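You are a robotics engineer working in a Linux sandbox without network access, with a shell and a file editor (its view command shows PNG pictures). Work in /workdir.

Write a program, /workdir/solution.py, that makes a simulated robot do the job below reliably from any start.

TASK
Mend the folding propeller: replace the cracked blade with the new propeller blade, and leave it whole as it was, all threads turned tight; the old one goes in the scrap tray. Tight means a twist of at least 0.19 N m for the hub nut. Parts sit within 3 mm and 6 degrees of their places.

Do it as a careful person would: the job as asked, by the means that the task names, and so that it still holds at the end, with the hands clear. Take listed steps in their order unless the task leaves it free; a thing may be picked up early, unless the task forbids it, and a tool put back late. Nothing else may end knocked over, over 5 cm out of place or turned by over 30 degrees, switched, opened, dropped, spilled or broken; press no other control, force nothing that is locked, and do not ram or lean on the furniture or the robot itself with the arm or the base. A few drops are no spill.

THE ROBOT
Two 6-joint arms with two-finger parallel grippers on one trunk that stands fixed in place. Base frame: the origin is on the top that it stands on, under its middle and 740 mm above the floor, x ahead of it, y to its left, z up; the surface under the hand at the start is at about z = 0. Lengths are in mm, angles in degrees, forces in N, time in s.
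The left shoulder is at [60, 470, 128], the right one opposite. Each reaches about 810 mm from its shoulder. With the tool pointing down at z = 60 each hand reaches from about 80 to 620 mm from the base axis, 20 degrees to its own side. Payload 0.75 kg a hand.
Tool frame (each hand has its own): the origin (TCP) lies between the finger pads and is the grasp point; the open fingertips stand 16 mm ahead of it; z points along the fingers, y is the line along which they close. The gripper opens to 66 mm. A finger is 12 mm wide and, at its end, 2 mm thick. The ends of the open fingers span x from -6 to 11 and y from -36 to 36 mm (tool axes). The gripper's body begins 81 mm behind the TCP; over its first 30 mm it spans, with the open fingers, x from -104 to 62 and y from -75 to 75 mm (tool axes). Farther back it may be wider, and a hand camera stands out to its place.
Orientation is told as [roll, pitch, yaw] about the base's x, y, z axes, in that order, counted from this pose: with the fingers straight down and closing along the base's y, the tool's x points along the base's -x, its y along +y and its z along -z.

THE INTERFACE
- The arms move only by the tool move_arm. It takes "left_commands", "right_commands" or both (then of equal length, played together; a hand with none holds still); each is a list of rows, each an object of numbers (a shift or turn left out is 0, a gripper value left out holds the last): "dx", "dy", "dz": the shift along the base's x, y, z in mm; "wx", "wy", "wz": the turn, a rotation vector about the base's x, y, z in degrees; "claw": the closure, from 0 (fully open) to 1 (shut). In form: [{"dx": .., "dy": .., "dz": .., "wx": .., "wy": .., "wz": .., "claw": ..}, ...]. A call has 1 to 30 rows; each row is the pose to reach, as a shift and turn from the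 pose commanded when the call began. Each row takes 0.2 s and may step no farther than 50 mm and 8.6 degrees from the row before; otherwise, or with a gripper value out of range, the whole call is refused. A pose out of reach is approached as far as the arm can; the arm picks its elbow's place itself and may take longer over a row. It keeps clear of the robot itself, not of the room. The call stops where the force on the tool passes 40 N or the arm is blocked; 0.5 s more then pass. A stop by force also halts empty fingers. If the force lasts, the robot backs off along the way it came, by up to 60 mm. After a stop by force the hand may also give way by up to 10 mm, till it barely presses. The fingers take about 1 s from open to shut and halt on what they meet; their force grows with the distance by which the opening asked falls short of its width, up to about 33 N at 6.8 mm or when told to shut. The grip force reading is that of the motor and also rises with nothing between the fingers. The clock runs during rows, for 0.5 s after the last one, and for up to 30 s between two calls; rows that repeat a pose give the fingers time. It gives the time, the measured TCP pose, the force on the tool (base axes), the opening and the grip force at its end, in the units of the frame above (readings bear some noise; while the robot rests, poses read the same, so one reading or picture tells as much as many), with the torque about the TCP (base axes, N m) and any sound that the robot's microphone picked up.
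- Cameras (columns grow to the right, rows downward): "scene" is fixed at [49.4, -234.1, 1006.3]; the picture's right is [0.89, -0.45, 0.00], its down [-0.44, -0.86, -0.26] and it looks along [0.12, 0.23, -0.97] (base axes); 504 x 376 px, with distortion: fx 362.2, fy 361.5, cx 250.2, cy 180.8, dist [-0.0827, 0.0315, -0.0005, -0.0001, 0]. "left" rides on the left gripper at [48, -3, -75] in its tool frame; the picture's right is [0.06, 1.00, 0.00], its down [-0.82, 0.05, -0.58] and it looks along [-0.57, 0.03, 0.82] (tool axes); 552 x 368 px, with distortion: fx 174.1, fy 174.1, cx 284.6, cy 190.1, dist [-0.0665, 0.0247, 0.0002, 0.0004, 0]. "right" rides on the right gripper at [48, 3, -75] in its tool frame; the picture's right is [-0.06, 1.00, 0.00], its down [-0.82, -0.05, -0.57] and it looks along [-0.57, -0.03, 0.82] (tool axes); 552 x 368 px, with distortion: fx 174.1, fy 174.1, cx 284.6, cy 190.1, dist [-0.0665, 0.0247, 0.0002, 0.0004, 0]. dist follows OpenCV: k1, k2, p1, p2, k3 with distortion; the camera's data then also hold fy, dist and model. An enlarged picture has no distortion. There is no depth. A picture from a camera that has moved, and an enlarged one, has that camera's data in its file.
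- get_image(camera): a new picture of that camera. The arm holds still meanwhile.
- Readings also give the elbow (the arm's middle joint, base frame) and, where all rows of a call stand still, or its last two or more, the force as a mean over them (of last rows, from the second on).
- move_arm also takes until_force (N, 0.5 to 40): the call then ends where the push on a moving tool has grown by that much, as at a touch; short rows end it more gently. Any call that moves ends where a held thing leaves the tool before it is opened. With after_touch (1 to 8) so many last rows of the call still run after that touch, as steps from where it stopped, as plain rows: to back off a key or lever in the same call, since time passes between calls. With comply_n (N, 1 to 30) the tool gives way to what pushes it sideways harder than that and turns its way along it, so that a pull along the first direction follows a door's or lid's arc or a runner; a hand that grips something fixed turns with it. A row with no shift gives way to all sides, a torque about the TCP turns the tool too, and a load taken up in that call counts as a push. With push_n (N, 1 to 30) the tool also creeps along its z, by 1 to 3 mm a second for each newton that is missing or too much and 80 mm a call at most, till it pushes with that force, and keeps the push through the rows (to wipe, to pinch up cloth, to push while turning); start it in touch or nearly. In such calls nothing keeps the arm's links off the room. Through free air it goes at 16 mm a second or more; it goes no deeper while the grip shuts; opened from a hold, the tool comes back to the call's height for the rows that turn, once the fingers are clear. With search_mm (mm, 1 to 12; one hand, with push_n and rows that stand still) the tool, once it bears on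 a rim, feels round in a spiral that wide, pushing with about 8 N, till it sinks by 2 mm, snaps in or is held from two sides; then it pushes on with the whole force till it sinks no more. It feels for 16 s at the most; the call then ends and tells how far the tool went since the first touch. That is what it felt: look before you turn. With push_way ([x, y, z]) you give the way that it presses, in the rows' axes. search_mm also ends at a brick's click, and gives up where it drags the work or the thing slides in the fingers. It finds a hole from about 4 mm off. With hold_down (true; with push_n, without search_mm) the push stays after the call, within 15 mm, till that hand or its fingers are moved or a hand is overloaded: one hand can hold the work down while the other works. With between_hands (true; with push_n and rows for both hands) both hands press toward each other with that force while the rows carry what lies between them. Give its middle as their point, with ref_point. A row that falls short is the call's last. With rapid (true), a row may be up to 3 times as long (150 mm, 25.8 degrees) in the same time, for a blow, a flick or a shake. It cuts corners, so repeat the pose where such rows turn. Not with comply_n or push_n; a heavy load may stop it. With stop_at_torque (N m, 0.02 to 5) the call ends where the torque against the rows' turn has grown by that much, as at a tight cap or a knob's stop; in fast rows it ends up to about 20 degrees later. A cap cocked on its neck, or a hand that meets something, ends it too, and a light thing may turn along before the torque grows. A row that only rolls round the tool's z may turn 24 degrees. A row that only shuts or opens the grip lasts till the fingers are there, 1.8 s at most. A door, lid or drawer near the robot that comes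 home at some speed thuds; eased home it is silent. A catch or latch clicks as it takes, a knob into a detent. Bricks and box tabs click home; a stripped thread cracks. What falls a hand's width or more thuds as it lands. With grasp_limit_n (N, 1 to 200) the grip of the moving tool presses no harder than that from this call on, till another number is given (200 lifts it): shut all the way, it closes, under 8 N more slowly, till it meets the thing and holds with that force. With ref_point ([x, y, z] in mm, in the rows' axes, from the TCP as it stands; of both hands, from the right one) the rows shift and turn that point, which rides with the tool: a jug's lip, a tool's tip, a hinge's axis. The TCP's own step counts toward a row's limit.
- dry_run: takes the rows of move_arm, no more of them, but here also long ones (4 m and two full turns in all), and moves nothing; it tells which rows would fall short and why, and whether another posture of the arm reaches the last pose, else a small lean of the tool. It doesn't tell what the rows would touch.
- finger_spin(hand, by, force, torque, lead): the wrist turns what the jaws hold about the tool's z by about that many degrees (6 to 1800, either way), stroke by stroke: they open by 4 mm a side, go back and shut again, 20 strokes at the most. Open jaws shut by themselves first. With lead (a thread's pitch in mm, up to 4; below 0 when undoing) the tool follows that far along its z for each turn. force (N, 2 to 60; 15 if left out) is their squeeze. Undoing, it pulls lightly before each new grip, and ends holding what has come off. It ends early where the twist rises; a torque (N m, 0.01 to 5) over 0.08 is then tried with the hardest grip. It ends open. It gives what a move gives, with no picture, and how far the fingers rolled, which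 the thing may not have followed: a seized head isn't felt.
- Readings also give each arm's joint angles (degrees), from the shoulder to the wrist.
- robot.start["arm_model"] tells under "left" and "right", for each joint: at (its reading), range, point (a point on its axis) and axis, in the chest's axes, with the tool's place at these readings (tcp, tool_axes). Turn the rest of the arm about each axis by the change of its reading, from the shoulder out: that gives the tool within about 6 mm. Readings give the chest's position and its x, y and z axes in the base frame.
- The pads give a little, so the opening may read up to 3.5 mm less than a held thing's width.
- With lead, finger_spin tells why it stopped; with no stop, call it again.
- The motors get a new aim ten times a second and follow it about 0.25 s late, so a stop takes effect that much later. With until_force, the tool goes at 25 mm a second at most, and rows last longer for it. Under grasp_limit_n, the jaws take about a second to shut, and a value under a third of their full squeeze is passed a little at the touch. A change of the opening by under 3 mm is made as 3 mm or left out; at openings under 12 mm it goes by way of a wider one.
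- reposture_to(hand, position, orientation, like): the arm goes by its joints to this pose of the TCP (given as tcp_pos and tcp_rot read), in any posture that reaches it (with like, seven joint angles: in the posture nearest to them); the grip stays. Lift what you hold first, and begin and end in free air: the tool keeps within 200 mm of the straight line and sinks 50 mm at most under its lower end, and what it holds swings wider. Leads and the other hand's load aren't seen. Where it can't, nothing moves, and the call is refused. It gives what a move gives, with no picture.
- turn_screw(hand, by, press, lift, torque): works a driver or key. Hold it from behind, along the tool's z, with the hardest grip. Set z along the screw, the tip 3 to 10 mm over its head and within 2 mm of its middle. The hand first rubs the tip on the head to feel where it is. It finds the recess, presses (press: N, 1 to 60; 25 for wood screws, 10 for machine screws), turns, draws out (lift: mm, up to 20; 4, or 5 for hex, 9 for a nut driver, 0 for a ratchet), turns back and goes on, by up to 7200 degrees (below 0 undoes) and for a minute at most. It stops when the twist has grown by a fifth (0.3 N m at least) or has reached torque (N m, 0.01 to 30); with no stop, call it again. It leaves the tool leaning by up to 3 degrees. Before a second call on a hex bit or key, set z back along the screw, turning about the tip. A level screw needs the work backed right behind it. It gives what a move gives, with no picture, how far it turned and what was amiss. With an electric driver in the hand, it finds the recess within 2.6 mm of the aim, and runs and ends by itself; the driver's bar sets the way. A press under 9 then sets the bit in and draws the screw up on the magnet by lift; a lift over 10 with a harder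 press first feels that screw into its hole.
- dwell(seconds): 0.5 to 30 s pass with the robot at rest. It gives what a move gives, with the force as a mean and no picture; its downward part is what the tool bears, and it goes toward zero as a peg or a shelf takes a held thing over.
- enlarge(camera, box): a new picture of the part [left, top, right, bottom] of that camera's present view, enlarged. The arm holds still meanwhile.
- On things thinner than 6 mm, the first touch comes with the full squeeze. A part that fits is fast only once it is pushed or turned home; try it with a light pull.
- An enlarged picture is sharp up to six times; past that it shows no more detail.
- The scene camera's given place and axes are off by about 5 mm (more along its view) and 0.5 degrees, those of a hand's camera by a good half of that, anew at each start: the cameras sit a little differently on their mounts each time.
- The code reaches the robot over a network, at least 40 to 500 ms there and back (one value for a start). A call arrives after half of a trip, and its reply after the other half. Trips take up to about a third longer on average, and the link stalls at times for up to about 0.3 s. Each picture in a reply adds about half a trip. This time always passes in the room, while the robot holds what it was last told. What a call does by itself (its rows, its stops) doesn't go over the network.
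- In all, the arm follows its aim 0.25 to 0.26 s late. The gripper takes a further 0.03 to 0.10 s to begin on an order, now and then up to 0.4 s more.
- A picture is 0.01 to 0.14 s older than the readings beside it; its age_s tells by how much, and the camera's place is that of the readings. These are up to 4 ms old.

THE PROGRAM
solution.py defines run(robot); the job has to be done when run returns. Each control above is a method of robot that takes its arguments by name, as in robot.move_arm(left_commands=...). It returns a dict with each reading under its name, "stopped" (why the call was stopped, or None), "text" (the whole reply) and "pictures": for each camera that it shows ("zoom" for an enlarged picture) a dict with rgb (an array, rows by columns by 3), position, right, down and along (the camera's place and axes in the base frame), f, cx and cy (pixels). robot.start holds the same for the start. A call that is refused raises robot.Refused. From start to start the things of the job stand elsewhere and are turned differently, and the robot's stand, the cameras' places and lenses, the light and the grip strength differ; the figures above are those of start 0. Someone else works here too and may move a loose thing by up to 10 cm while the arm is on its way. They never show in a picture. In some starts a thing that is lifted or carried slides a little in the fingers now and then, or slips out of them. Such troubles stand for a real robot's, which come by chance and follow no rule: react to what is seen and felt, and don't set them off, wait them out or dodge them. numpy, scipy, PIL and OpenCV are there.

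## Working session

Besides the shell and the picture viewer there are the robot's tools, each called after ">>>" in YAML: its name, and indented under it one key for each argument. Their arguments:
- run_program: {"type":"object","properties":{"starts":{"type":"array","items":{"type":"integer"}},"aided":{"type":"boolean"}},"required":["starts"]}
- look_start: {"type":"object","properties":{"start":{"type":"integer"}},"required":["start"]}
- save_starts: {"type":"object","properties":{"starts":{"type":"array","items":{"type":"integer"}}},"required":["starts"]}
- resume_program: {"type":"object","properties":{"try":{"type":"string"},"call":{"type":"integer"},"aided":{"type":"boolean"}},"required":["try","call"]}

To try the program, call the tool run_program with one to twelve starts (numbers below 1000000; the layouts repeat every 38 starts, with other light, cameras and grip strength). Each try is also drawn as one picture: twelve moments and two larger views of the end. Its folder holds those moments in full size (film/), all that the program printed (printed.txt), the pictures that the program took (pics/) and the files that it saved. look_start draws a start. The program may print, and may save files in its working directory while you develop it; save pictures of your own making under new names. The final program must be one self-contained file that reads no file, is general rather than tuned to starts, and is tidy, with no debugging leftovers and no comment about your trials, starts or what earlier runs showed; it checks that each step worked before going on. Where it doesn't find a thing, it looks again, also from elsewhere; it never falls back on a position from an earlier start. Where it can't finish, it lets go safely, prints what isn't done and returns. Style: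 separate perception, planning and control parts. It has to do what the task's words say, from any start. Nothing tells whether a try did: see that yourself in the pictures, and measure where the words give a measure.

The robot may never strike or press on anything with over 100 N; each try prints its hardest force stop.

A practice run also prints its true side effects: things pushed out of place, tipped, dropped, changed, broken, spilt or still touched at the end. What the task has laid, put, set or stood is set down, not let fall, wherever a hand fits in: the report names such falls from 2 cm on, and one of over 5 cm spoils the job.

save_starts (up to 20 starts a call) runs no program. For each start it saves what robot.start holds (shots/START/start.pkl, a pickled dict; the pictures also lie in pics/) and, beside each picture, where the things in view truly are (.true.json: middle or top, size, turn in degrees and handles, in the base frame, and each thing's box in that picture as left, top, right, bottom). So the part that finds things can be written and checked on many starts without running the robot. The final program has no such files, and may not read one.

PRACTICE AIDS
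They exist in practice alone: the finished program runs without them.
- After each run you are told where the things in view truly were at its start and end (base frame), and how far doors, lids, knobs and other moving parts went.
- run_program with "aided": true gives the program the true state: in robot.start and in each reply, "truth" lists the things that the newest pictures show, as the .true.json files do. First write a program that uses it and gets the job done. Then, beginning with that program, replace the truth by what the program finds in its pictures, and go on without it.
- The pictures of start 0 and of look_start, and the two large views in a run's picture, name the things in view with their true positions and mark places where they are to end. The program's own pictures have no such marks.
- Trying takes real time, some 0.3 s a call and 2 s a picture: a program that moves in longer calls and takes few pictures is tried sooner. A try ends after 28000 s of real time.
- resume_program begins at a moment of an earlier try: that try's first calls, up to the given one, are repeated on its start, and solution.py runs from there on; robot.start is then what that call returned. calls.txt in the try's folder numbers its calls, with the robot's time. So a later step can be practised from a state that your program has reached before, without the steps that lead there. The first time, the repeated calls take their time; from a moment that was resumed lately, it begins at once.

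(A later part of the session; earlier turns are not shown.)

```bash
cd /workdir; cat dev/p4*.py
```

```text
# ============================================================================
# Control: the arms
# ============================================================================

JOINT_PLAY = np.array([0.17, 1.1, 0.5, 0.17, 0.3, 0.27])
JOINT_SAG = np.array([0.0, -1.1, -0.4, 0.0, 0.0, 0.0])
JOINT_ERROR = np.array([1.0, 1.5, 1.5, 3.0, 3.0, 3.0])
STRAIGHT_ELBOW, BENT_ELBOW, EASY_BENDS = 13.0, 50.0, (10.0, 80.0, 0.0, 90.0)
FULL_OPENING, BEARING_FORCE = 66.0, 14.0
ROW_KEYS = ("dx", "dy", "dz", "wx", "wy", "wz")
ROW_SHIFT, ROW_TURN, ROW_COUNT = 49.0, 8.5, 30


class Trouble(Exception):
    """A step did not work."""


class Chain:
    """An arm's kinematics, from the robot's own description."""

    def __init__(self, model, chest):
        self.used = [k for k, axis in enumerate(model["axis"]) if norm(axis) > 0.5]
        self.at = np.array(model["at"])[self.used]
        self.low, self.high = np.array(model["range"], float)[self.used].T
        self.low[2] = STRAIGHT_ELBOW
        self.points = np.array(model["point"])[self.used] + chest
        self.axes = unit(np.array(model["axis"])[self.used])
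        axes = Rotation.from_matrix(np.array(model["tool_axes"]).T).as_matrix()
        self.tool = pose(np.array(model["tcp"]) + chest, axes)
        self.shoulder = self.points[1]

    def forward(self, joints):
        """The tool's pose and its change for one degree of each joint."""
        link, points, axes = np.eye(4), [], []
        for point, axis, rotation in zip(self.points, self.axes, turn(self.axes * (joints - self.at)[:, None])):
            points.append(carry(link, point))
            axes.append(link[:3, :3] @ axis)
            link = link @ pose(point - rotation @ point, rotation)
        tool, axes = link @ self.tool, np.array(axes)
        return tool, np.vstack([np.radians(np.cross(axes, tool[:3, 3] - points).T), axes.T])

    def solve(self, goal, joints):
        """The joint angles for a pose, from a nearby posture; None where it is out of reach."""
        for _ in range(40):
            joints = np.clip(joints, self.low, self.high)
            tool, slopes = self.forward(joints)
            miss = gap(goal, tool)
            if norm(miss) < 0.003:
                return joints
            step = np.linalg.solve(slopes.T @ slopes + 1e-4 * np.eye(6), slopes.T @ miss)
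            joints = joints + step / max(1.0, np.abs(step).max() / 15)
        return None

    def reach(self, goal):
        """The joint angles for a pose, wherever the arm is now; None where it is out of reach."""
        swing = wrap(bearing(goal[:3, 3] - self.shoulder) - bearing(self.tool[:3, 3] - self.shoulder))
        twist = wrap(yaw_of(goal) - yaw_of(self.tool) - swing)
        return self.solve(goal, wrap(np.r_[self.at[0] + swing * self.axes[0, 2], EASY_BENDS,
                                           self.at[5] + twist * self.axes[5, 2]]))


class Link:
    """The robot and its newest readings."""

    def __init__(self, robot):
        self.robot, self.readings = robot, robot.start
        self.gains = {camera: camera_gain(picture) for camera, picture in robot.start["pictures"].items()}

    def call(self, name, **arguments):
        try:
            reply = getattr(self.robot, name)(**arguments)
        except self.robot.Refused as refusal:
            raise Trouble(f"{name} was refused: {refusal}") from refusal
        if "left_tcp_pos" in reply:
            self.readings = reply
        return reply

    def look(self, camera):
        return View(self.call("get_image", camera=camera)["pictures"][camera], self.gains[camera])

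    def look_closer(self, camera, wide, points):
        """An enlarged view of the part of a wide view that holds these points."""
        spots = wide.pixels(np.asarray(points, float))
        low, high = spots.min(0), spots.max(0)
        half = wide.size / 2 * np.clip(((high - low) / wide.size).max(), 1 / 6, 0.9)
        middle = np.clip((low + high) / 2, half, wide.size - half)
        box = [int(v) for v in (*(middle - half), *(middle + half))]
        view = View(self.call("enlarge", camera=camera, box=box)["pictures"]["zoom"], self.gains[camera])
        view.camera = wide.camera
        return view


class Arm:
    """Moves one hand by its true pose, allowing for the joints' play and for the errors of their readings."""

    def __init__(self, link, side):
        self.link, self.side = link, side
        self.sign = 1 if side == "left" else -1
        self.chain = Chain(link.readings["arm_model"][side], np.array(link.readings["chest position"]))
        self.sag, self.joint_error, self.tool_error = JOINT_SAG, np.zeros(6), np.zeros(6)
        self.aim, self.mount, self.balked = None, None, []

    def reading(self, name):
        return self.link.readings[f"{self.side}_{name}"]

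    @property
    def read_pose(self):
        rotation = Rotation.from_euler("xyz", self.reading("tcp_rot"), degrees=True).as_matrix()
        return pose(self.reading("tcp_pos"), rotation @ FINGERS_DOWN)

    @property
    def joints(self):
        rough = np.array(self.reading("joint angles"))[self.chain.used]
        fine = self.chain.solve(self.read_pose, rough)
        return rough if fine is None else fine

    @property
    def pose(self):
        return stepped(self.chain.forward(self.joints + self.joint_error)[0], self.tool_error)

    @property
    def opening(self):
        return self.reading("gripper_width")

    def bears(self):
        """Whether the tool presses down on something, harder than the joints' friction accounts for."""
        return self.reading("force")[2] > BEARING_FORCE

    def has_balked_at(self, tool):
        """Whether this arm has been kept back near this pose before, as from the robot's own body."""
        return any(norm(gap(tool, other)[:2]) < 40 and norm(gap(tool, other)[3:]) < 30 for other in self.balked)

    def set_true_pose(self, true):
        """Takes a measured pose of the tool as the truth, and puts the readings' error down to the joints."""
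        joints = self.joints
        tool, slopes = self.chain.forward(joints)
        scale = np.array([2.0, 2.0, 2.0, 0.3, 0.3, 0.3])
        slopes = slopes / scale[:, None]
        self.joint_error = np.linalg.solve(slopes.T @ slopes + np.diag(JOINT_ERROR ** -2.0),
                                           slopes.T @ (gap(true, tool) / scale))
        self.tool_error = gap(true, self.chain.forward(joints + self.joint_error)[0])

    def joints_along(self, poses):
        """The joint readings at which the tool is truly at these poses."""
        joints, path = self.joints + self.joint_error, []
        for goal in poses:
            joints = self.chain.solve(stepped(goal, -self.tool_error), joints)
            if joints is None:
                raise Trouble(f"the {self.side} hand cannot reach {np.round(goal[:3, 3])}")
            path.append(joints - self.joint_error)
        return path

    def anchor(self):
        """Commands outright the aim that keeps the hand where it is, so that the aim is known from here on.

        An arm that is stretched nearly straight is bent first, since it could not be steered from there."""
        joints, posture = self.joints + self.sag, np.array(self.reading("joint angles"))
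        if joints[2] < STRAIGHT_ELBOW + 6:
            joints = joints + (BENT_ELBOW - joints[2]) * np.array([0, -0.56, 1, 0, -0.44, 0])
        self.aim, posture[self.chain.used] = self.chain.forward(joints)[0], joints
        angles = Rotation.from_matrix(self.aim[:3, :3] @ FINGERS_DOWN).as_euler("xyz", degrees=True)
        try:
            self.link.call("reposture_to", hand=self.side, position=self.aim[:3, 3].tolist(),
                           orientation=angles.tolist(), like=posture.tolist())
        except Trouble:
            self.aim = self.slack_aim()

    def row(self, aim, opening=None):
        row = dict(zip(ROW_KEYS, map(float, gap(aim, self.aim))))
        return row if opening is None else {**row, "claw": float(1 - min(opening / FULL_OPENING, 1))}

    def send(self, aims, openings=None, **options):
        """Commands these poses, and these openings of the jaws, one a row."""
        rows = [self.row(*step) for step in zip(aims, openings or [None] * len(aims))]
        reply = self.link.call("move_arm", **{f"{self.side}_commands": rows}, **options)
        if "robot's body" in reply["text"]:
            self.balked.append(self.pose)
        if reply["stopped"] or "out of reach" in reply["text"]:
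            self.anchor()
            raise Trouble(f"the {self.side} arm did not get there: {reply['stopped'] or 'out of reach'}")
        self.aim = aims[-1]

    def play(self, path, free=True):
        """Follows a path of joint readings. Each joint's aim leads it by its play, in the way it has to go.

        A free move, one that touches nothing, also shows how far the joints sag under their aims."""
        start = previous = self.joints
        aimed = self.chain.solve(self.aim, start)
        lead, aims = np.zeros(6) if aimed is None else aimed - start - self.sag, []
        for joints in path:
            limit = np.maximum(JOINT_PLAY, np.abs(lead) * (lead * (joints - previous) >= 0))
            lead = np.clip(lead + (joints - previous) * JOINT_PLAY / 0.04, -limit, limit)
            aims.append(self.chain.forward(joints + self.sag + lead)[0])
            previous = joints
        aims = line_through([self.aim, *aims], ROW_SHIFT, ROW_TURN)[1:]
        for piece in np.array_split(aims, int(np.ceil(len(aims) / ROW_COUNT))):
            self.send(piece)
        if free:
            now = self.joints
            lead = lead + previous - now
            slid = (np.abs(now - start) > 0.25) & (np.abs(previous - start) > 0.1) & (lead * (now - start) > 0)
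            limit = JOINT_PLAY * np.where(slid, 1.15, 2.0)
            sag = self.sag + lead - np.clip(lead, -limit, limit)
            if np.abs(sag - JOINT_SAG).max() > 3:
                self.anchor()
                raise Trouble(f"the {self.side} arm is held back")
            self.sag = sag

    def move(self, *goals, pace=25.0, free=True):
        """Goes through the poses in straight lines, at pace mm a row, and eases into the last one."""
        poses = line_through([self.pose, *goals], pace, min(6.0, pace / 2))
        poses.insert(-1, stepped(poses[-1], gap(poses[-2], poses[-1]) / 4))
        self.play(self.joints_along(poses[1:]), free)

    def settle(self, goal, within=0.6, point=(0, 0, 16), angle=0.6, tries=6):
        """Nudges the joints till a point of the tool is where the goal has it. Tells whether it got there."""
        point = pose(point)
        allowed = np.array([within, within, 1.5 * within, angle, angle, angle])
        for attempt in range(tries + 1):
            now = self.pose
            miss = gap(goal @ point, now @ point) / allowed
            if max(norm(miss[:2]), abs(miss[2]), norm(miss[3:5]), abs(miss[5])) < 1:
                return True
            if attempt == tries or (self.bears() and miss[2] < 0.5):
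                return False
            joints = self.joints
            slopes = self.chain.forward(joints + self.joint_error)[1]
            slopes[:3] += np.radians(np.cross(slopes[3:].T, now[:3, :3] @ point[:3, 3]).T)
            self.play([joints + fewest_joints(slopes / allowed[:, None], miss)])

    def touch_down(self, goal, beyond=4.0):
        """Sinks from just above a pose till the tool bears on something. Gives the pose that it then aims for."""
        for height in np.arange(12, -beyond - 1, -2.0):
            pressing = shifted(goal, height * Z)
            self.move(pressing, pace=2, free=False)
            st(self, f'press {height}')  #DBG
            if self.bears():
                break
        return pressing

    def slack_aim(self, goal=None):
        """The aim that lies in the middle of the joints' play, with the tool at the goal or where it is."""
        joints = self.joints if goal is None else self.joints_along([goal])[0]
        return self.chain.forward(joints + self.sag)[0]

    def open_to(self, opening):
        self.send([self.aim], [opening])

    def shut(self, force=200):
        self.send([self.aim] * 2, [0.0] * 2, grasp_limit_n=force)

    def look(self):
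        view = self.link.look(self.side)
        if self.mount is None:
            self.mount = inverse(self.read_pose) @ view.camera
        view.camera = self.pose @ self.mount
        return view

    def hide_fingers(self, view):
        for edge in finger_edges(max(self.opening, 0.0)):
            spots = view.pixels(carry(view.camera @ inverse(self.mount), edge))
            far = [spots[k] + 900 * unit(spots[k] - spots[j]) for k, j in ((0, 1), (-1, -2))]
            view.hide(np.vstack([spots, far]), margin=1 + view.focal[0] / 300)

    def fit_fingers(self):
        """Where the fingers seem to be in the hand's own view, which tells how the camera sits on the hand."""
        wide, edges = self.look(), finger_edges(self.opening)
        views = [wide, self.link.look_closer(self.side, wide, carry(self.pose, np.vstack(edges)))]
        views, shape = [view.within(self.pose) for view in views], [Contour(e, "dark", "light", 0.7) for e in edges]
        fits = [fit(views, shape, pose(), [4, 4, 4, 0.3, 0.3, 0.3], 8, start=pose((0, y, z)))
                for y, z in ((0, 0), *product((-4, 4), (-6, 6)))]
        found = max(fits, key=lambda found: found.support); log('mount', gap(found.pose, pose()), found.support, found.count); keep('mount', views[1], (shape, found.pose))  #DBG
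        return max(fits, key=lambda found: found.support)


def fewest_joints(slopes, miss):
    """A joint step that takes most of the miss away and stirs as few joints as it can: each may stick or jump."""
    scatter = np.sum((slopes * np.array([0.07, 0.15, 0.13, 0.07, 0.09, 0.09])) ** 2, 0)
    best_cost, best = np.inf, None
    for choice in range(1, 64):
        used = [k for k in range(6) if choice >> k & 1]
        step = np.zeros(6)
        step[used] = np.linalg.lstsq(slopes[:, used], miss, rcond=None)[0]
        cost = norm(slopes @ step - miss) ** 2 + 0.5 * scatter[used].sum() + 0.02 * norm(step) ** 2
        if cost < best_cost:
            best_cost, best = cost, step
    return best
```

```bash
cd /workdir; cat dev/p5*.py
```

```text
# ============================================================================
# Planning: which hand takes a part and how, by which way, and to where
# ============================================================================

CARRY_HEIGHT, EASY_REACH, MOST_EFFORT = 135.0, 440.0, 15.0
# How far the hand, and a parked part, keep from the axis of the robot's mast.
MAST_CLEARANCE, MAST_BERTH = 55.0, 190.0
HAND_OUTLINE = np.array([(x, side * y, -81.0) for side in (1, -1) for x, y in
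                         [(-104, 0), (-98, 35), (-55, 62), (-25, 75), (25, 75), (62, 45), (80, 0), (-20 * side, 0)]])
WRIST_OUTLINE = np.vstack([HAND_OUTLINE, HAND_OUTLINE - 45 * Z, ring(45, -230, count=6)])
# Sections of a finger: its z in the tool, its ends in x, and its thickness.
FINGER_SECTIONS = [(16, -1, 9, 2), (6, -5, 10, 8), (-4, -8, 12, 14), (-24, -14, 16, 22), (-50, -20, 20, 32)]
# A round part that is let go at this tilt rocks onto its base.
ROCKING_TILT = 24.0
# A blade that is to be turned over is taken at the first slant, and stood on its tip at the second.
ROOT_SLANT, PAST_UPRIGHT = 20.0, 15.0
# Where a part may be set down, in the stand's frame.
PARKING_XS, PARKING_YS = (*range(-150, -80, 15), *range(90, 220, 15)), range(-240, 241, 20)


def hand_points(opening):
    """Points on the fingers, at this opening, and on the gripper's body."""
    fingers = [(x, side * (opening / 2 + out), z) for z, *ends, thick in FINGER_SECTIONS
               for x in ends for out in (0, thick) for side in (1, -1)]
    return np.vstack([fingers, HAND_OUTLINE])


def joint_strain(joints):
    """How stretched, folded or twisted an arm is: 0 at ease, infinite out of reach."""
    if joints is None:
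        return np.inf
    elbow, bend, roll = joints[[2, 4, 5]]
    return (max(55 - elbow, 0) ** 2 / 100 + max(elbow - 142, 0) ** 2 / 15 + max(25 - bend, 0) ** 2 / 20
            + max(abs(roll) - 120, 0) ** 2 / 200)


def strain(arm, tool):
    return joint_strain(arm.chain.reach(tool)) + 10 * arm.has_balked_at(tool)


def effort(arm, tool):
    """The strain at a pose and above it."""
    return (strain(arm, tool) + strain(arm, at_height(tool, CARRY_HEIGHT))) / 2


def within_reach(arm, tool):
    """The pose itself or, near the end of the arm's reach, that pose with the fingers leaning outward."""
    axis = unit(np.cross(tool[:3, 3] - arm.chain.shoulder, Z))
    for lean in range(0, 31, 3):
        leaning = stepped(tool, np.r_[0, 0, 0, lean * axis])
        joints = arm.chain.reach(leaning)
        if joints is not None and joints[2] > 18:
            return leaning
    return tool


def aloft(arm, tool):
    """The pose raised till the whole hand is above the things on the table, and drawn away from the robot's mast."""
    lowest = carry(tool, np.vstack([HAND_OUTLINE, FINGERTIP]))[:, 2].min()
    tool, away = shifted(tool, max(CARRY_HEIGHT - FINGERTIP[2] - lowest, 0) * Z), unit(tool[:3, 3] * (1, 1, 0))
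    for _ in range(30):
        if np.linalg.norm(carry(tool, HAND_OUTLINE)[:, :2], axis=1).min() < MAST_CLEARANCE:
            tool = shifted(tool, 5 * away)
    return within_reach(arm, tool)


def facing(part, place, yaw):
    """Of the poses in which a part looks the same, the one nearest to this yaw; on its side, the one with y level."""
    if part.on_side(place) and not part.period:
        return pose(place[:3, 3], turn(bearing(place[:3, 2]) * Z) @ turn(tilt_of(place) * Y))
    twist = yaw - yaw_of(place)
    return place @ flat_pose((0, 0, 0), twist - (wrap(twist, part.period) if part.period else 0))


def grips(part):
    """The tool's poses on a part, each with a price.

    A blade may be taken from either end. Blades, and round parts on the table, may be taken at a slant. A part
    on its side is taken with the tool leaning towards its top, an inverted blade by the middle of its root."""
    if part.on_side(part.pose):
        middle, tilt = min(part.points[:, 2].max() / 2, 14.0) * Z, tilt_of(part.pose)
        half = (tilt - ROCKING_TILT) / 2
        return [(price, pose(middle, turn((lean - tilt) * Y)) @ tool_pose((0, 0, 0), flip) @ pose(3 * Z - PAD))
                for price, lean, flip in ((0, half - 5, 0), (0, half + 5, 180), (60, 0, 0), (60, 0, 180))]
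    if part.inverted:
        return [(0, pose(ROOT_MIDDLE, turn(-ROOT_SLANT * Y)) @ tool_pose((1.5, 0, -0.5), flip) @ pose(-PAD))
                for flip in (0, 180)]
    if part.is_blade:
        ways = [(flip / 180 + slant / 5, flip, slant) for flip in (0, 180) for slant in (0, 8, 15)]
    else:
        ways = [(0, 0, 0)] if part.mounted or part.period else [(0, 0, 0), (20, 0, 24), (20, 0, -24)]
    return [(price, tool_pose(part.grip) @ pose(PAD, turn(flip * Z) @ turn(-slant * Y)) @ pose(-PAD))
            for price, flip, slant in ways]


def clash(bench, relief, tool, opening):
    """How deep the hand would reach into the job's things or into the robot itself."""
    points = carry(tool, hand_points(opening))
    return bench.room.clash(relief, points) + 3 * bench.room.into_robot(points)


def hindrance(bench, relief, part, place):
    """How deep the hand would reach into other things with the best grip on a part that lies at this pose."""
    return min(clash(bench, relief, place @ grip, part.width + 20) for _, grip in grips(part))


def crowding(bench, part, tool):
    """How much room the hand and its open fingers lack round a part on the table."""
    feet = np.array([(0, side * (part.width / 2 + out), 16) for side in (-1, 1) for out in (14, 26)])
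    lack = np.maximum(5 - bench.space(carry(tool, feet), part), 0).sum()
    return lack + bench.room.intrusion(carry(tool, HAND_OUTLINE)) / 4


def plan_grip(arms, bench, part, places):
    """The arm and the grip that most easily take a part and, if they can, bring it to one of the places.

    Also gives the part's pose as that grip counts it. Of equally good arms, the first is chosen."""
    options, relief = [], bench.relief(part)
    for rank, arm in enumerate(arms):
        yaw = yaw_of(bench.stand) + arm.home_yaw
        for twist in (0,) if part.mounted or part.is_blade else range(-135, 181, 45):
            start = facing(part, part.pose, yaw + twist)
            for price, grip in grips(part):
                tool = start @ grip
                price += effort(arm, tool) + (0 if part.is_blade else 3 * rank + abs(twist) / 15)
                if not part.mounted:
                    price += crowding(bench, part, tool) + 3 * clash(bench, relief, tool, part.width + 20)
                price += min([MOST_EFFORT] + [effort(arm, facing(part, place, yaw) @ grip) for place in places])
                options.append((price, arm, grip, start))
    price, arm, grip, start = min(options, key=lambda option: option[0])
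    log('grip', part.name, arm.side, six(grip), six(start), price)  #DBG
    if np.isinf(price):
        raise Trouble(f"no hand can reach the {part.name}")
    return arm, grip, start


def plan_route(arm, room, start, goal, load):
    """The price and the waypoints of the clearest level way between two poses; load is in the tool's frame."""
    first, last = arm.chain.reach(start), arm.chain.reach(goal)
    if first is None or last is None:
        return np.inf, [goal]
    midway = arm.chain.forward((first + last) / 2)[0][:3, :3]
    if max(norm(gap(goal, start)[3:]), abs(last[5] - first[5])) < 120:
        midway = stepped(start, gap(goal, start) / 2)[:3, :3]
    a, b = start[:3, 3], goal[:3, 3]
    outline, options = np.vstack([HAND_OUTLINE, load]), []
    for corner in ((a + b) / 2, np.r_[a[0], b[1:]], np.r_[b[0], a[1], b[2]]):
        for route in ([pose(corner, midway), goal],
                      [pose(a, midway), pose(a, goal[:3, :3]), pose(corner, goal[:3, :3]), goal],
                      [pose(corner, start[:3, :3]), pose(b, start[:3, :3]), pose(b, midway), goal]):
            line = line_through([start, *route], 20, 8)
            price = len(line) / 10 + room.intrusion(np.vstack([carry(tool, outline) for tool in line]))
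            options.append((price + max(strain(arm, tool) for tool in [*line[::4], *route]), route))
    return min(options, key=lambda option: option[0])


def poking(arm, bench, relief, point):
    """The price and the pose of the tool with the tips of its shut fingers at this point.

    Beside the robot's mast, the tool may lean away from it."""
    yaw, axis, options = yaw_of(bench.stand) + arm.home_yaw, unit(np.cross(Z, point)), []
    for twist, lean in product(range(-135, 181, 45), (0, 20, 35) if norm(point[:2]) < MAST_BERTH else (0,)):
        tool = stepped(tool_pose(point, yaw + twist), np.r_[0, 0, 0, lean * axis]) @ pose(-FINGERTIP)
        options.append((abs(twist) / 45 + lean / 4 + 3 * clash(bench, relief, tool, 0) + effort(arm, tool), tool))
    return min(options, key=lambda option: option[0])


def plan_drag(arm, bench, part):
    """The tool's pose with its shut fingers on a flat part, and the shift that draws the part out into the open."""
    relief, ends = bench.relief(part), (45, 130) if part.is_blade else (-13, 13)
    pokes = [poking(arm, bench, relief, carry(part.pose, (x, 0, part.sight))) for x in np.linspace(*ends, 4)]
    tool = min(pokes, key=lambda poke: 3 * poke[0] - abs((inverse(bench.stand) @ poke[1])[0, 3]))[1]
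    outline = carry(part.pose, part.footprint)

    def price(shift):
        blocked = sum(bench.room.lookup(relief, outline + step).mean() + bench.room.intrusion(outline + step) / 2
                      + clash(bench, relief, shifted(tool, step), 0) for step in np.linspace(shift / 5, shift, 5))
        hindered = hindrance(bench, relief, part, shifted(part.pose, shift))
        space = np.minimum(bench.space(outline + shift, part), 35).mean()
        return blocked + 3 * min(hindered, 8) + strain(arm, shifted(tool, shift)) + norm(shift) / 10 - space

    shift = min([*ring(60, 0, count=16), *ring(110, 0, count=16)], key=price)
    log('drag', six(tool), shift)  #DBG
    return tool, shift


def plan_topple(arm, bench, part):
    """The tool's pose with its shut fingers beside a flat part that stands on edge, and the shift that fells it."""
    relief, middle = bench.relief(part), carry(part.pose, part.points.mean(0))
    across = unit(part.pose[:3, 2] * (1, 1, 0))
    pushes = [(poking(arm, bench, relief, middle - 22 * way + 6 * Z)[1], 36 * way) for way in (across, -across)]

    def price(push):
        tool, shift = push
        blocked = clash(bench, relief, tool, 0) + clash(bench, relief, shifted(tool, shift), 0)
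        return 3 * blocked - min(bench.space((middle + shift)[None], part)[0], 35)

    log('topple', six(min(pushes, key=price)[0]), min(pushes, key=price)[1])  #DBG
    return min(pushes, key=price)


def plan_side_views(arm, bench, part):
    """The tool's poses from which its camera sees a loose blade's sides, the best one first."""
    relief, target = bench.relief(part), carry(part.pose, 50 * X)
    tools = [aloft(arm, tool_pose((*target[:2], CARRY_HEIGHT), yaw_of(part.pose) + side) @ pose(back * X))
             for side in (90, -90) for back in (100, 70)]

    def price(tool):
        hidden = bench.room.clash(relief, np.linspace(target, (tool @ arm.mount)[:3, 3], 40)[2:])
        return strain(arm, tool) + hidden + bench.room.intrusion(carry(tool, HAND_OUTLINE))

    return sorted((tool for tool in tools if price(tool) < np.inf), key=price)


def turnover(grip):
    """The tool's way that turns a blade over its tip, which stays at the origin; the root ends on the x axis."""
    def root(angle, rise=0.0):
        return turn(angle * Y) @ Z * BLADE_LENGTH + ROOT_MIDDLE + rise * Z

    grip = pose(-ROOT_MIDDLE) @ grip
    swing = [pose(root(PAST_UPRIGHT, 20), turn(angle * Y)) for angle in np.linspace(0, 90 + PAST_UPRIGHT, 8)]
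    descent = [pose(root(angle), turn(lean * Y))
               for angle, lean in np.linspace((PAST_UPRIGHT, 90 + PAST_UPRIGHT), (90, ROOT_SLANT), 8)]
    return [place @ grip for place in swing], [place @ grip for place in descent]


def plan_turnover(arm, bench):
    """The tool's swing and descent that turn its load over on the bare table, and the pose in which it then lies."""
    part, relief = arm.load, bench.relief(arm.load)
    swing, descent = turnover(inverse(arm.held))
    berth = cv2.dilate(relief, disc(6))
    spine, spots = np.outer(np.linspace(-10, BLADE_LENGTH, 9), X), []
    for x, y, yaw in product(PARKING_XS[::2], PARKING_YS[::2], range(0, 360, 30)):
        middle = bench.stand @ flat_pose((x, y, 0), yaw)
        tip = middle @ pose(-BLADE_MIDDLE * X)
        space = bench.space(carry(tip, spine), part).min()
        if space > 25:
            spots.append((norm(gap(middle, arm.pose)[:2]) / 40 + max(55 - space, 0) / 4, tip))
    best, best_price = None, 100.0
    for price, tip in sorted(spots, key=lambda spot: spot[0]):
        joints = arm.chain.reach(tip @ swing[0])
        for tool in (tip @ tool for tool in swing + descent):
            if joints is None or price > best_price:
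                break
            joints = arm.chain.solve(tool, joints)
            wrist = carry(tool, WRIST_OUTLINE)
            room = clash(bench, relief, tool, part.width) + bench.room.intrusion(wrist)
            room += 2 * bench.room.clash(berth, wrist - 20 * Z)
            price += (joint_strain(joints) + room) / 4
        if joints is not None and price < best_price:
            best, best_price = tip, price
    if best is None:
        raise Trouble(f"there is no room to turn the {part.name} over")
    log('turnover', six(best), best_price, len(spots))  #DBG
    return [best @ tool for tool in swing], [best @ tool for tool in descent], best @ flat_pose(BLADE_LENGTH * X, 180)


def resting_poses(arm):
    """The poses about a point on the table in which an arm can leave its load.

    A part that it took lying on its side is brought so near upright that it rocks onto its base, or else is laid
    down again another way round."""
    part, slant = arm.load, 180 - tilt_of(arm.held)
    if part.period or slant < 30:
        return [flat_pose((0, 0, 0), yaw_of(tool_pose((0, 0, 0), arm.home_yaw) @ arm.held))]
    if slant > tilt_of(part.toppled) - 15:
        outward = bearing(arm.pose[:3, 3] - arm.chain.shoulder)
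        return [flat_pose((0, 0, 0), outward + yaw) @ part.toppled for yaw in (135, 180, 225)]
    tipped = pose(part.width / 2 * np.sin(np.radians(ROCKING_TILT)) * Z, turn(ROCKING_TILT * Y))
    return [flat_pose((0, 0, 0), yaw) @ tipped for yaw in range(0, 360, 45)]


def plan_parking(arm, taker, bench):
    """A pose for an arm's load on the bare table: near the stand, clear of the rest, and easy for the taker."""
    part, grip, relief = arm.load, inverse(arm.held), bench.relief(arm.load)
    spine = np.outer(np.linspace(*np.sort(part.points[:, 0])[[0, -1]] + (13, -13), 7), X)
    parked = [other.pose[:2, 3] for other in bench.others(part) if not other.mounted]
    options = []
    for x, y, resting in product(PARKING_XS, PARKING_YS, resting_poses(arm)):
        place = bench.stand @ shifted(resting, (x, y, 0))
        space = bench.space(carry(place, spine), part).min()
        if space > 35 and all(norm(place[:2, 3] - other) > 78 for other in parked):
            swept = np.vstack([carry(tool, HAND_OUTLINE) for tool in line_through([arm.pose, place @ grip], 20, 8)])
            stretch = max(norm(gap(place, pose(taker.chain.shoulder))[:2]) - EASY_REACH, 0)
            cramp = max(48 - space, 0) / 2 + max(MAST_BERTH - norm(place[:2, 3]), 0) / 5
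            price = np.hypot(x, y) / 20 + cramp + stretch / 10 + bench.room.intrusion(swept)
            options.append((price + 3 * clash(bench, relief, place @ grip, part.width + 16), place))
    options = [(price + effort(arm, place @ grip), place) for price, place in options]
    price, place = min(options, key=lambda option: option[0], default=(np.inf, None))
    if np.isinf(price):
        raise Trouble(f"there is no room to put the {part.name} down")
    log('parking', part.name, six(inverse(bench.stand) @ place), six(place)[:2], price)  #DBG
    return place


def tray_places(tray):
    """The two poses in which a blade lies along the middle of the tray."""
    return [tray @ flat_pose(TRAY_FLOOR * Z, yaw) @ pose(-BLADE_MIDDLE * X) for yaw in (0, 180)]
```

```bash
cd /workdir; cat dev/p6*.py
```

```text
# ============================================================================
# Control: what a hand can do
# ============================================================================

HUB_OUTLINE = lathe([(33, 38), (14, 85)])
FINGERTIPS = np.array([(-1.2, 0, 16), (9.0, 0, 16)])
PLAIN = 0.12
GAUGE_SPOTS, SURVEY_HEIGHT = [(0, 70), (50, 70), (0, 150), (50, 190)], 185.0
LIGHT_GRIP, STROKE = 8.0, 143.0
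DOUBLE_STROKE_LEAD = 2 * STROKE / 360 * THREAD_PITCH
# Twists as the wrist reads them, in N m; its own friction adds about 0.05.
SNUG_TWIST, ENOUGH_TWIST, FULL_TWIST = 0.16, 0.29, 0.34


class Hand(Arm):
    """An arm with its camera at the bench. 'load' is the part that it holds, 'held' that part's pose in the tool.

    'has_view' tells whether the camera sees the load, and sees past it."""

    def __init__(self, link, side, bench):
        super().__init__(link, side)
        self.bench, self.load, self.held, self.has_view = bench, None, None, True
        self.home_yaw = -90.0 * self.sign
        self.rest_pose = tool_pose((330, 470 * self.sign, 270))

    # --- Seeing ---

    def see(self, *close):
        """A wide view, and an enlarged one of each set of points."""
        wide = self.look()
        views = [wide] + [self.link.look_closer(self.side, wide, points) for points in close]
        for view in views:
            self.hide_fingers(view)
        return views

    def gauge_camera(self):
        """Measures how the camera sits on the hand, from a spot where nothing dark lies behind the fingers."""
        fits = []
        for x, y in GAUGE_SPOTS:
            self.travel(within_reach(self, self.over_stand(x, y * self.sign, SURVEY_HEIGHT)))
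            fits.append(self.fit_fingers())
            if fits[-1].support > 0.85:
                break
        found = max(fits, key=lambda found: found.support)
        if found.support < 0.5:
            raise Trouble(f"the {self.side} hand does not see its fingers")
        self.mount = inverse(found.pose) @ self.mount

    def past_load(self, view):
        for body in self.load.bodies if self.load else []:
            view = view.without(carry(self.load_pose, body))
        return view

    def take_bearing(self, views, guess=None):
        """Corrects the hand's pose, and the views' cameras, by the stand's landmarks."""
        stand, shape = self.bench.stand, self.bench.landmarks()
        clear = [self.past_load(view) for view in views]
        near, far = ([3, 3, 3, 1, 1, 1], 5), ([15, 15, 15, 4, 4, 4], 14)
        for spread, reach in (near, far) if guess is None else (far,):
            found = fit(clear, shape, stand if guess is None else guess, spread, reach)
            log('bearing', gap(stand @ inverse(found.pose) @ self.pose, self.pose), found.support, found.count, found.doubt); keep('bearing', clear[-1], (shape, found.pose))  #DBG
            if found.count > 70 and found.support > 0.3:
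                correction = stand @ inverse(found.pose)
                self.set_true_pose(correction @ self.pose)
                for view in views:
                    view.camera = correction @ view.camera
                return
        self.has_view = False
        raise Trouble(f"the {self.side} hand does not see the stand")

    @property
    def load_pose(self):
        return self.pose @ self.held

    def has_grip(self):
        return abs(self.opening - self.load.width) < 4.0

    def check_grip(self):
        if not self.has_grip():
            raise Trouble(f"the {self.load.name} is not in the fingers")

    def measure_load(self, views):
        self.check_grip()
        held = find_in_fingers([view.within(self.pose) for view in views], self.load, self.held)
        if held is None:
            self.has_view = False
            raise Trouble(f"the {self.load.name} is not seen in the fingers")
        self.held = held

    def load_outline(self):
        return carry(self.load_pose, self.load.bodies[0])

    def study_hub(self):
        """Takes a close bearing at the hub, and measures the load if there is one."""
        outline = carry(self.bench.stand, HUB_OUTLINE)
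        views = self.see(np.vstack([outline, self.load_outline()]) if self.load else outline)
        if self.load:
            self.measure_load(views)
        self.take_bearing(views)
        return views

    def measure_seat(self, part, views, *heights):
        """A part's pose on the stand, if it is on its pin or shaft near one of these heights; else None."""
        seat = self.bench.stand @ part.seat
        fits = [part.fit(views, at_height(seat, height), [0.3, 0.3, 4, 0.7, 0.7, 2], 5) for height in heights]
        found = max(fits, key=lambda found: found.count)
        log('seat', part.name, heights, gap(found.pose, at_height(seat, 0)), found.support, found.count); keep('seat', views[-1], (part.shape, found.pose))  #DBG
        if found.support < 0.2 or norm(gap(found.pose, seat)[:2]) > 2.5:
            return None
        return None if part.is_blade and not wing_lies_at(views[0], at_height(seat, found.pose[2, 3])) else found.pose

    def spot(self, part):
        """Finds a part below the hand, near where it was. Tells whether it has kept its place."""
        part.lost, view = True, self.see()[0]
        if part.fallen and norm(gap(part.pose, self.bench.stand)[:2]) < 150:
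            with suppress(Trouble):
                self.take_bearing([view])
        found = self.bench.find(view, part, part.pose[:3, 3], 170 if part.is_blade else 130, part.fallen)
        if found is None:
            raise Trouble(f"the {part.name} is not where it was")
        was, part.pose, part.lost = part.pose, facing(part, found, yaw_of(part.pose)), False
        return norm(gap(part.pose, was)[:2]) < 20 and norm(gap(part.pose, was)[3:]) < 15

    def look_over(self, part):
        self.open_to(FULL_OPENING)
        middle = carry(part.pose, part.points.mean(0))
        self.travel(aloft(self, tool_pose((*middle[:2], CARRY_HEIGHT + 20), self.home_yaw)))
        self.spot(part)

    def see_which_way_up(self, part):
        """Looks at a loose blade from its sides, till it is plain which way up it lies."""
        self.open_to(FULL_OPENING)
        evidence = 0.0
        for tool in plan_side_views(self, self.bench, part):
            self.travel(tool)
            close = self.see(carry(part.pose, 1.1 * part.points - 10 * X))[1]
            evidence += uprightness([self.bench.without_its_like(close, part)], part.pose)
            if abs(evidence) > PLAIN:
                break
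        part.shape = INVERTED_BLADE if evidence < -PLAIN else BLADE

    def look_on_stand(self, part):
        """Tells whether a part is on its pin or shaft, and notes how high."""
        self.open_to(FULL_OPENING)
        self.travel(within_reach(self, self.over_stand(0, part.seat[1, 3], CARRY_HEIGHT + 10)))
        self.take_bearing(self.see())
        views = self.study_hub()
        place = self.measure_seat(part, views, *np.arange(part.seat[2, 3], part.mouth, 6.0))
        if place is None or place[2, 3] > part.mouth:
            return False
        if part.period:
            miss = gap(part.fit(views, place, [4, 4, 8, 8, 8, 4], 10).pose, self.bench.stand @ part.seat)
            log('on stand', miss)  #DBG
            if norm(miss[:2]) > 2.5 or norm(miss[3:]) > 4:
                return False
        self.bench.mount(part, max(place[2, 3], part.seat[2, 3]))
        return True

    # --- Going about ---

    def travel(self, goal):
        """Rises clear of the things on the table, goes over the goal by the clearest way, and sinks to it."""
        start = self.pose
        if norm(gap(goal, start)[:2]) < 15 and norm(gap(goal, start)[3:]) < 20:
            return self.move(goal, pace=12)
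        ends = aloft(self, start), aloft(self, goal)
        route = plan_route(self, self.bench.room, *ends, self.load_points())[1] if self.bench.room else ends[1:]
        self.move(ends[0], *route, goal)

    def load_points(self):
        return carry(self.held, self.load.points[::6]) if self.load else np.zeros((0, 3))

    def retire(self):
        if norm(gap(self.rest_pose, self.pose)[:3]) > 40:
            self.travel(self.rest_pose)

    def over_stand(self, x, y, z):
        return self.bench.stand @ tool_pose((x, y, z), self.home_yaw)

    def come_free(self):
        """After a trouble: keeps a load that is free and firmly held, else opens; then rises."""
        part = self.load
        if part and (part.mounted or not self.has_grip()):
            self.load, part.lost, part.fallen = None, True, True
            part.pose = self.pose @ self.held
        self.anchor()
        if not self.load and self.opening < FULL_OPENING - 4:
            self.open_to(max(self.opening, part.width if part else 0) + 14)
        clear = aloft(self, self.pose)
        if norm(gap(clear, self.pose)[:3]) > 5:
            self.move(clear, pace=4, free=False)
            self.anchor()

    # --- Taking and leaving ---

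    def grasp(self, part, grip):
        """Comes down on a part from close above and shuts the fingers on it."""
        goal = part.pose @ grip
        self.move(shifted(goal, 12 * Z), pace=10)
        self.settle(shifted(goal, 12 * Z), 1.5, angle=1.0, tries=2)
        self.move(goal, pace=4)
        self.settle(goal, 1.0, angle=1.0, tries=4)
        self.close_on(part)

    def close_on(self, part):
        self.send([self.slack_aim()])
        self.load, self.held, self.has_view = part, inverse(self.pose) @ part.pose, True
        self.shut()
        self.held = inverse(self.pose) @ part.pose
        self.held[1, 3] = 0.0
        st(self, 'shut on ' + part.name)  #DBG
        self.check_grip()

    def release(self):
        """Opens the fingers round the load, and notes where it was left."""
        part = self.load
        part.pose, self.load = self.load_pose, None
        self.send([self.slack_aim()])
        self.open_to(part.width + 16)
        self.move(shifted(self.pose, 35 * Z), pace=8)

    def take_from_stand(self, part, grip):
        self.open_to(part.width + 18)
        above = shifted(part.pose @ grip, 32 * Z)
        self.travel(at_height(above, max(above[2, 3], CARRY_HEIGHT)))
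        self.take_bearing(self.see())
        self.move(above, pace=12)
        self.study_hub()
        self.grasp(part, grip)
        self.lift_off()

    def lift_off(self):
        """Draws the load straight up, off its pin or shaft."""
        part = self.load
        self.move(shifted(self.pose, (part.tip + 9 - self.load_pose[2, 3]) * Z), pace=3, free=False)
        st(self, 'lifted')  #DBG
        part.mounted = False
        self.study_hub()
        if self.load_pose[2, 3] < part.tip - 2:
            raise Trouble(f"the {part.name} did not come off")

    def take_from_table(self, part, grip):
        """Takes a loose part, unless it turns out to lie elsewhere; then it only notes the new place."""
        self.open_to(FULL_OPENING)
        self.travel(shifted(part.pose @ grip, 65 * Z))
        if not self.spot(part):
            return
        part.lost = True
        self.open_to(part.width + 20)
        self.move(shifted(part.pose @ grip, 30 * Z), pace=10)
        views = self.see(carry(part.pose, 1.6 * part.bodies[0]))
        found = part.fit(views, part.pose, [5, 5, 4, 5, 5, 4] if tilt_of(part.pose) > 4 else [4, 4, 3, 1.5, 1.5, 3], 7)
        log('close', part.name, six(found.pose), gap(found.pose, part.pose), found.support, found.count, found.doubt); keep('close', views[-1], (part.shape, found.pose))  #DBG
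        if found.support < 0.4:
            raise Trouble(f"the {part.name} is not where it was")
        part.pose = facing(part, found.pose, yaw_of(part.pose))
        self.grasp(part, grip)
        part.lost = part.fallen = False
        self.move(shifted(self.pose, 20 * Z), pace=5, free=False)
        self.measure_load(self.see(self.load_outline()))

    def turn_over(self):
        """Stands the blade on its tip, and lays it down the other way up while its root turns in a light grip."""
        part = self.load
        swing, descent, place = plan_turnover(self, self.bench)
        self.travel(swing[0])
        self.load, part.pose, part.lost, part.fallen = None, place, True, True
        self.move(*swing[1:], pace=12, free=False)
        self.look(); st(self, 'over'); truth('propeller')  #DBG
        self.shut(LIGHT_GRIP)
        self.move(*descent[:-1], shifted(descent[-1], 12 * Z), pace=8, free=False)
        self.look(); st(self, 'laid'); truth('propeller')  #DBG
        self.touch_down(descent[-1])
        self.load, self.held, part.shape = part, inverse(self.pose) @ place, BLADE
        self.release()

    def drag(self, part, tool, shift):
        """Draws or pushes a flat part over the table with the tips of the shut fingers."""
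        part.lost = True
        self.shut()
        self.travel(shifted(tool, 15 * Z))
        self.settle(shifted(tool, 15 * Z), 1.5, angle=1.5, tries=2)
        try:
            pressing = self.touch_down(tool, 16.0)
            st(self, 'drag from'); truth(part.name.split()[-1])  #DBG
            self.move(pressing, shifted(pressing, shift), pace=4, free=False)
        except Trouble:
            self.balked.append(tool)
            raise
        st(self, 'drag to'); truth(part.name.split()[-1])  #DBG
        self.move(shifted(tool, shift + 30 * Z), pace=6, free=False)
        part.pose = shifted(part.pose, shift)

    def holds_askew(self):
        return not self.has_view or tilt_of(self.held) < (150 if self.load.period else 165)

    def can_bring(self, places):
        return any(effort(self, place @ inverse(self.held)) < MOST_EFFORT for place in places)

    def easiest(self, places):
        return min(places, key=lambda place: effort(self, place @ inverse(self.held))
                   + norm(gap(place, self.load_pose)[3:]) / 20)

    def put_down(self, place):
        """Lowers the load till it, or else the fingertips, rest on what is under this pose."""
        self.travel(shifted(place, 25 * Z) @ inverse(self.held))
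        if self.has_view:
            self.measure_load(self.see(self.load_outline()))
        goal = place @ inverse(self.held)
        floor, tips = carry(place, self.load.points)[:, 2].min(), carry(goal, FINGERTIPS)[:, 2].min()
        self.touch_down(shifted(goal, max(floor - tips, 0) * Z))
        st(self, 'down')  #DBG
        self.check_grip()
        self.release()

    def spot_tray(self):
        """Carries the blade to beside the tray, where it does not hide it. Tells where the tray is, or None."""
        start, tray = at_height(self.pose, CARRY_HEIGHT), self.bench.tray
        options = []
        for place, side in product(tray_places(tray), (-70, 70)):
            goal = at_height(place @ pose((-55, side, 0)) @ inverse(self.held), CARRY_HEIGHT)
            if self.can_bring([place]):
                price = plan_route(self, self.bench.room, start, goal, self.load_points())[0]
                options.append((price + 2 * effort(self, place @ inverse(self.held)), goal))
        if not options:
            raise Trouble("the scrap tray is out of reach")
        self.travel(min(options, key=lambda option: option[0])[1])
        return find_tray(self.past_load(self.see()[0]), tray[:3, 3], 130)

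    # --- Fitting ---

    def holding_at(self, height, offset=(0, 0)):
        """The tool's pose that has the load over its seat, with its underside at this height."""
        seat = shifted(at_height(self.load.seat, height), (*offset, 0))
        return self.bench.stand @ seat @ inverse(self.held)

    def load_miss(self, height, offset=(0, 0)):
        return gap(self.holding_at(height, offset) @ self.held, self.load_pose)

    def line_up(self, height, offset):
        for _ in range(4):
            self.settle(self.holding_at(height, offset), 0.4, self.held[:3, 3], 0.8)
            self.study_hub()
            miss = self.load_miss(height, offset)
            log('line up', miss)  #DBG
            if norm(miss[:2]) < (0.9 if self.load.is_blade else 0.6) and abs(miss[2]) < 2 and norm(miss[3:]) < 2:
                return

    def slide_on(self):
        """Brings the load over its pin or shaft, and some millimetres down it."""
        part = self.load
        self.travel(self.holding_at(SHAFT_TOP + 14))
        self.study_hub()
        for height in np.arange(part.mouth + 6, SHAFT_TOP + 8, 14.0)[:2][::-1]:
            self.move(self.holding_at(height), pace=6)
            self.study_hub()
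        for offset in [(0, 0), (0, 0), (0, 1), (0, -1), (1, 0), (-1, 0)]:
            self.move(self.holding_at(part.mouth + 3, offset), pace=2)
            self.line_up(part.mouth + 3, offset)
            self.move(self.holding_at(part.mouth - 5.5, offset), pace=1.2, free=False)
            self.study_hub()
            miss = self.load_miss(part.mouth)
            st(self, 'slid'); log('   miss', miss)  #DBG
            if miss[2] > 2.2 and norm(miss[:2]) < 3:
                return
            self.move(self.holding_at(part.mouth + 4), pace=2, free=False)
        raise Trouble(f"the {part.name} does not go on")

    def press_home(self, height, most, slack):
        """Pushes the load down to this height, within the slack, aiming up to 'most' mm beyond it."""
        for beyond in np.arange(2, most + 1, 3):
            self.move(self.holding_at(height - beyond), pace=2, free=False)
            st(self, 'pressed'); log('   miss', self.load_miss(height))  #DBG
            self.check_grip()
            if self.load_pose[2, 3] < height + 1.2 and (most < 10 or self.link.readings.get("heard")):
                return
        if self.load_pose[2, 3] > height + slack + 1:
            raise Trouble(f"the {self.load.name} does not go down to its seat")

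    def check_seat(self, part, height, slack):
        """Makes sure that a part that was let go sits at this height, within the slack, and points the right way."""
        part.lost = True
        place = self.measure_seat(part, self.study_hub(), height)
        if place is None or abs(place[2, 3] - height) > slack or abs(gap(place, self.bench.stand @ part.seat)[5]) > 4:
            raise Trouble(f"the {part.name} is not on its seat")
        self.bench.mount(part, height)
        part.lost = False

    # --- Turning the nut ---

    def nut_grip(self, rise=0.0):
        return self.over_stand(0, 0, self.nut_height + self.bench.nut.grip[2] + rise)

    @property
    def nut_height(self):
        return self.bench.nut.pose[2, 3]

    def rolled(self, aim, angle):
        """An aim with the wrist rolled this far, in the way in which it has room."""
        return aim @ flat_pose((0, 0, 0), -self.sign * angle)

    def straddle_nut(self):
        """Puts the open fingers round the nut, on its axis."""
        self.open_to(self.bench.nut.width + 18)
        self.travel(self.nut_grip(30))
        self.study_hub()
        self.move(self.nut_grip(1), pace=5)
        self.follow_nut(0.0)

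    def follow_nut(self, rise):
        """Measures the nut's height, which has changed by about this much, and brings the fingers level with it."""
        nut = self.bench.nut
        place = self.measure_seat(nut, self.study_hub(), np.clip(self.nut_height + rise, NUT_SEAT, THREAD_START))
        if place is None:
            raise Trouble("the hub nut is not seen on the shaft")
        self.bench.mount(nut, place[2, 3])
        self.settle(self.nut_grip(), 2.0, angle=1.2, tries=3)

    def spin_nut(self, way):
        """Two quick strokes on the nut; way is +1 to undo it, -1 to run it down. Tells how far it rose."""
        start, opened = self.nut_height, self.bench.nut.width + 10
        aim = self.slack_aim(self.nut_grip(way * DOUBLE_STROKE_LEAD / 2))
        self.send([aim])
        out = [self.rolled(aim, STROKE * k / 6) for k in range(7)]
        shut_out = way == self.sign
        aims = out + out[::-1] if shut_out else out[1:] + out[::-1] + out[:1]
        openings = [0.0] * 7 + [opened] * 7 if shut_out else [opened] * 6 + [0.0] * 7 + [opened]
        self.send(aims * 2, openings * 2)
        st(self, 'strokes')  #DBG
        self.follow_nut(way * DOUBLE_STROKE_LEAD)
        return self.nut_height - start

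    def twist_nut(self):
        """One slow clockwise stroke, which ends once the nut is tight. Tells the hardest twist that it held."""
        opened, aim = self.bench.nut.width + 10, self.slack_aim(self.nut_grip())
        start, end = (STROKE, 0.0) if self.sign > 0 else (0.0, STROKE)
        self.send([aim] + [self.rolled(aim, start * k / 6) for k in range(1, 7)], [opened] * 7)
        self.shut()
        angle, twists = start, [0.0, 0.0]
        while angle != end and min(twists[-2:]) < FULL_TWIST:
            step = 14.0 if max(twists[-2:]) < SNUG_TWIST else 4.0 if twists[-1] < FULL_TWIST else 1.0
            angle += np.clip(end - angle, -step, step)
            self.send([self.rolled(aim, angle)] * 2)
            twists.append(self.reading("torque")[2])
            if max(twists) > ENOUGH_TWIST and max(twists[-3:]) < max(twists) - 0.05:
                break
        log('twists', np.array(twists), 'w', self.opening)  #DBG
        self.open_to(opened)
        self.send([self.rolled(aim, angle * k / 6) for k in range(5, -1, -1)])
        self.follow_nut(-abs(angle - start) / 360 * THREAD_PITCH)
        return max(map(min, zip(twists, twists[1:])))

    def unscrew(self):
        """Turns the nut till it is at the top of its thread and rises no more."""
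        self.straddle_nut()
        for _ in range(14):
            if self.spin_nut(1) < DOUBLE_STROKE_LEAD / 2 and self.nut_height > THREAD_START - 1.2:
                return
        raise Trouble("the hub nut does not come loose")

    def screw_tight(self):
        """Runs the nut down and tightens it: to the full twist or, where the fingers slip, twice to enough."""
        self.straddle_nut()
        for _ in range(14):
            if self.nut_height < NUT_SEAT + 1.1:
                break
            self.spin_nut(-1)
        else:
            raise Trouble("the hub nut does not run down")
        twists = [0.0, 0.0]
        while len(twists) < 9 and twists[-1] < FULL_TWIST and twists[-2] < ENOUGH_TWIST:
            twists = sorted([*twists, self.twist_nut()])
        if twists[-1] < ENOUGH_TWIST or self.nut_height > NUT_SEAT + 1.0:
            raise Trouble("the hub nut does not come tight")
```

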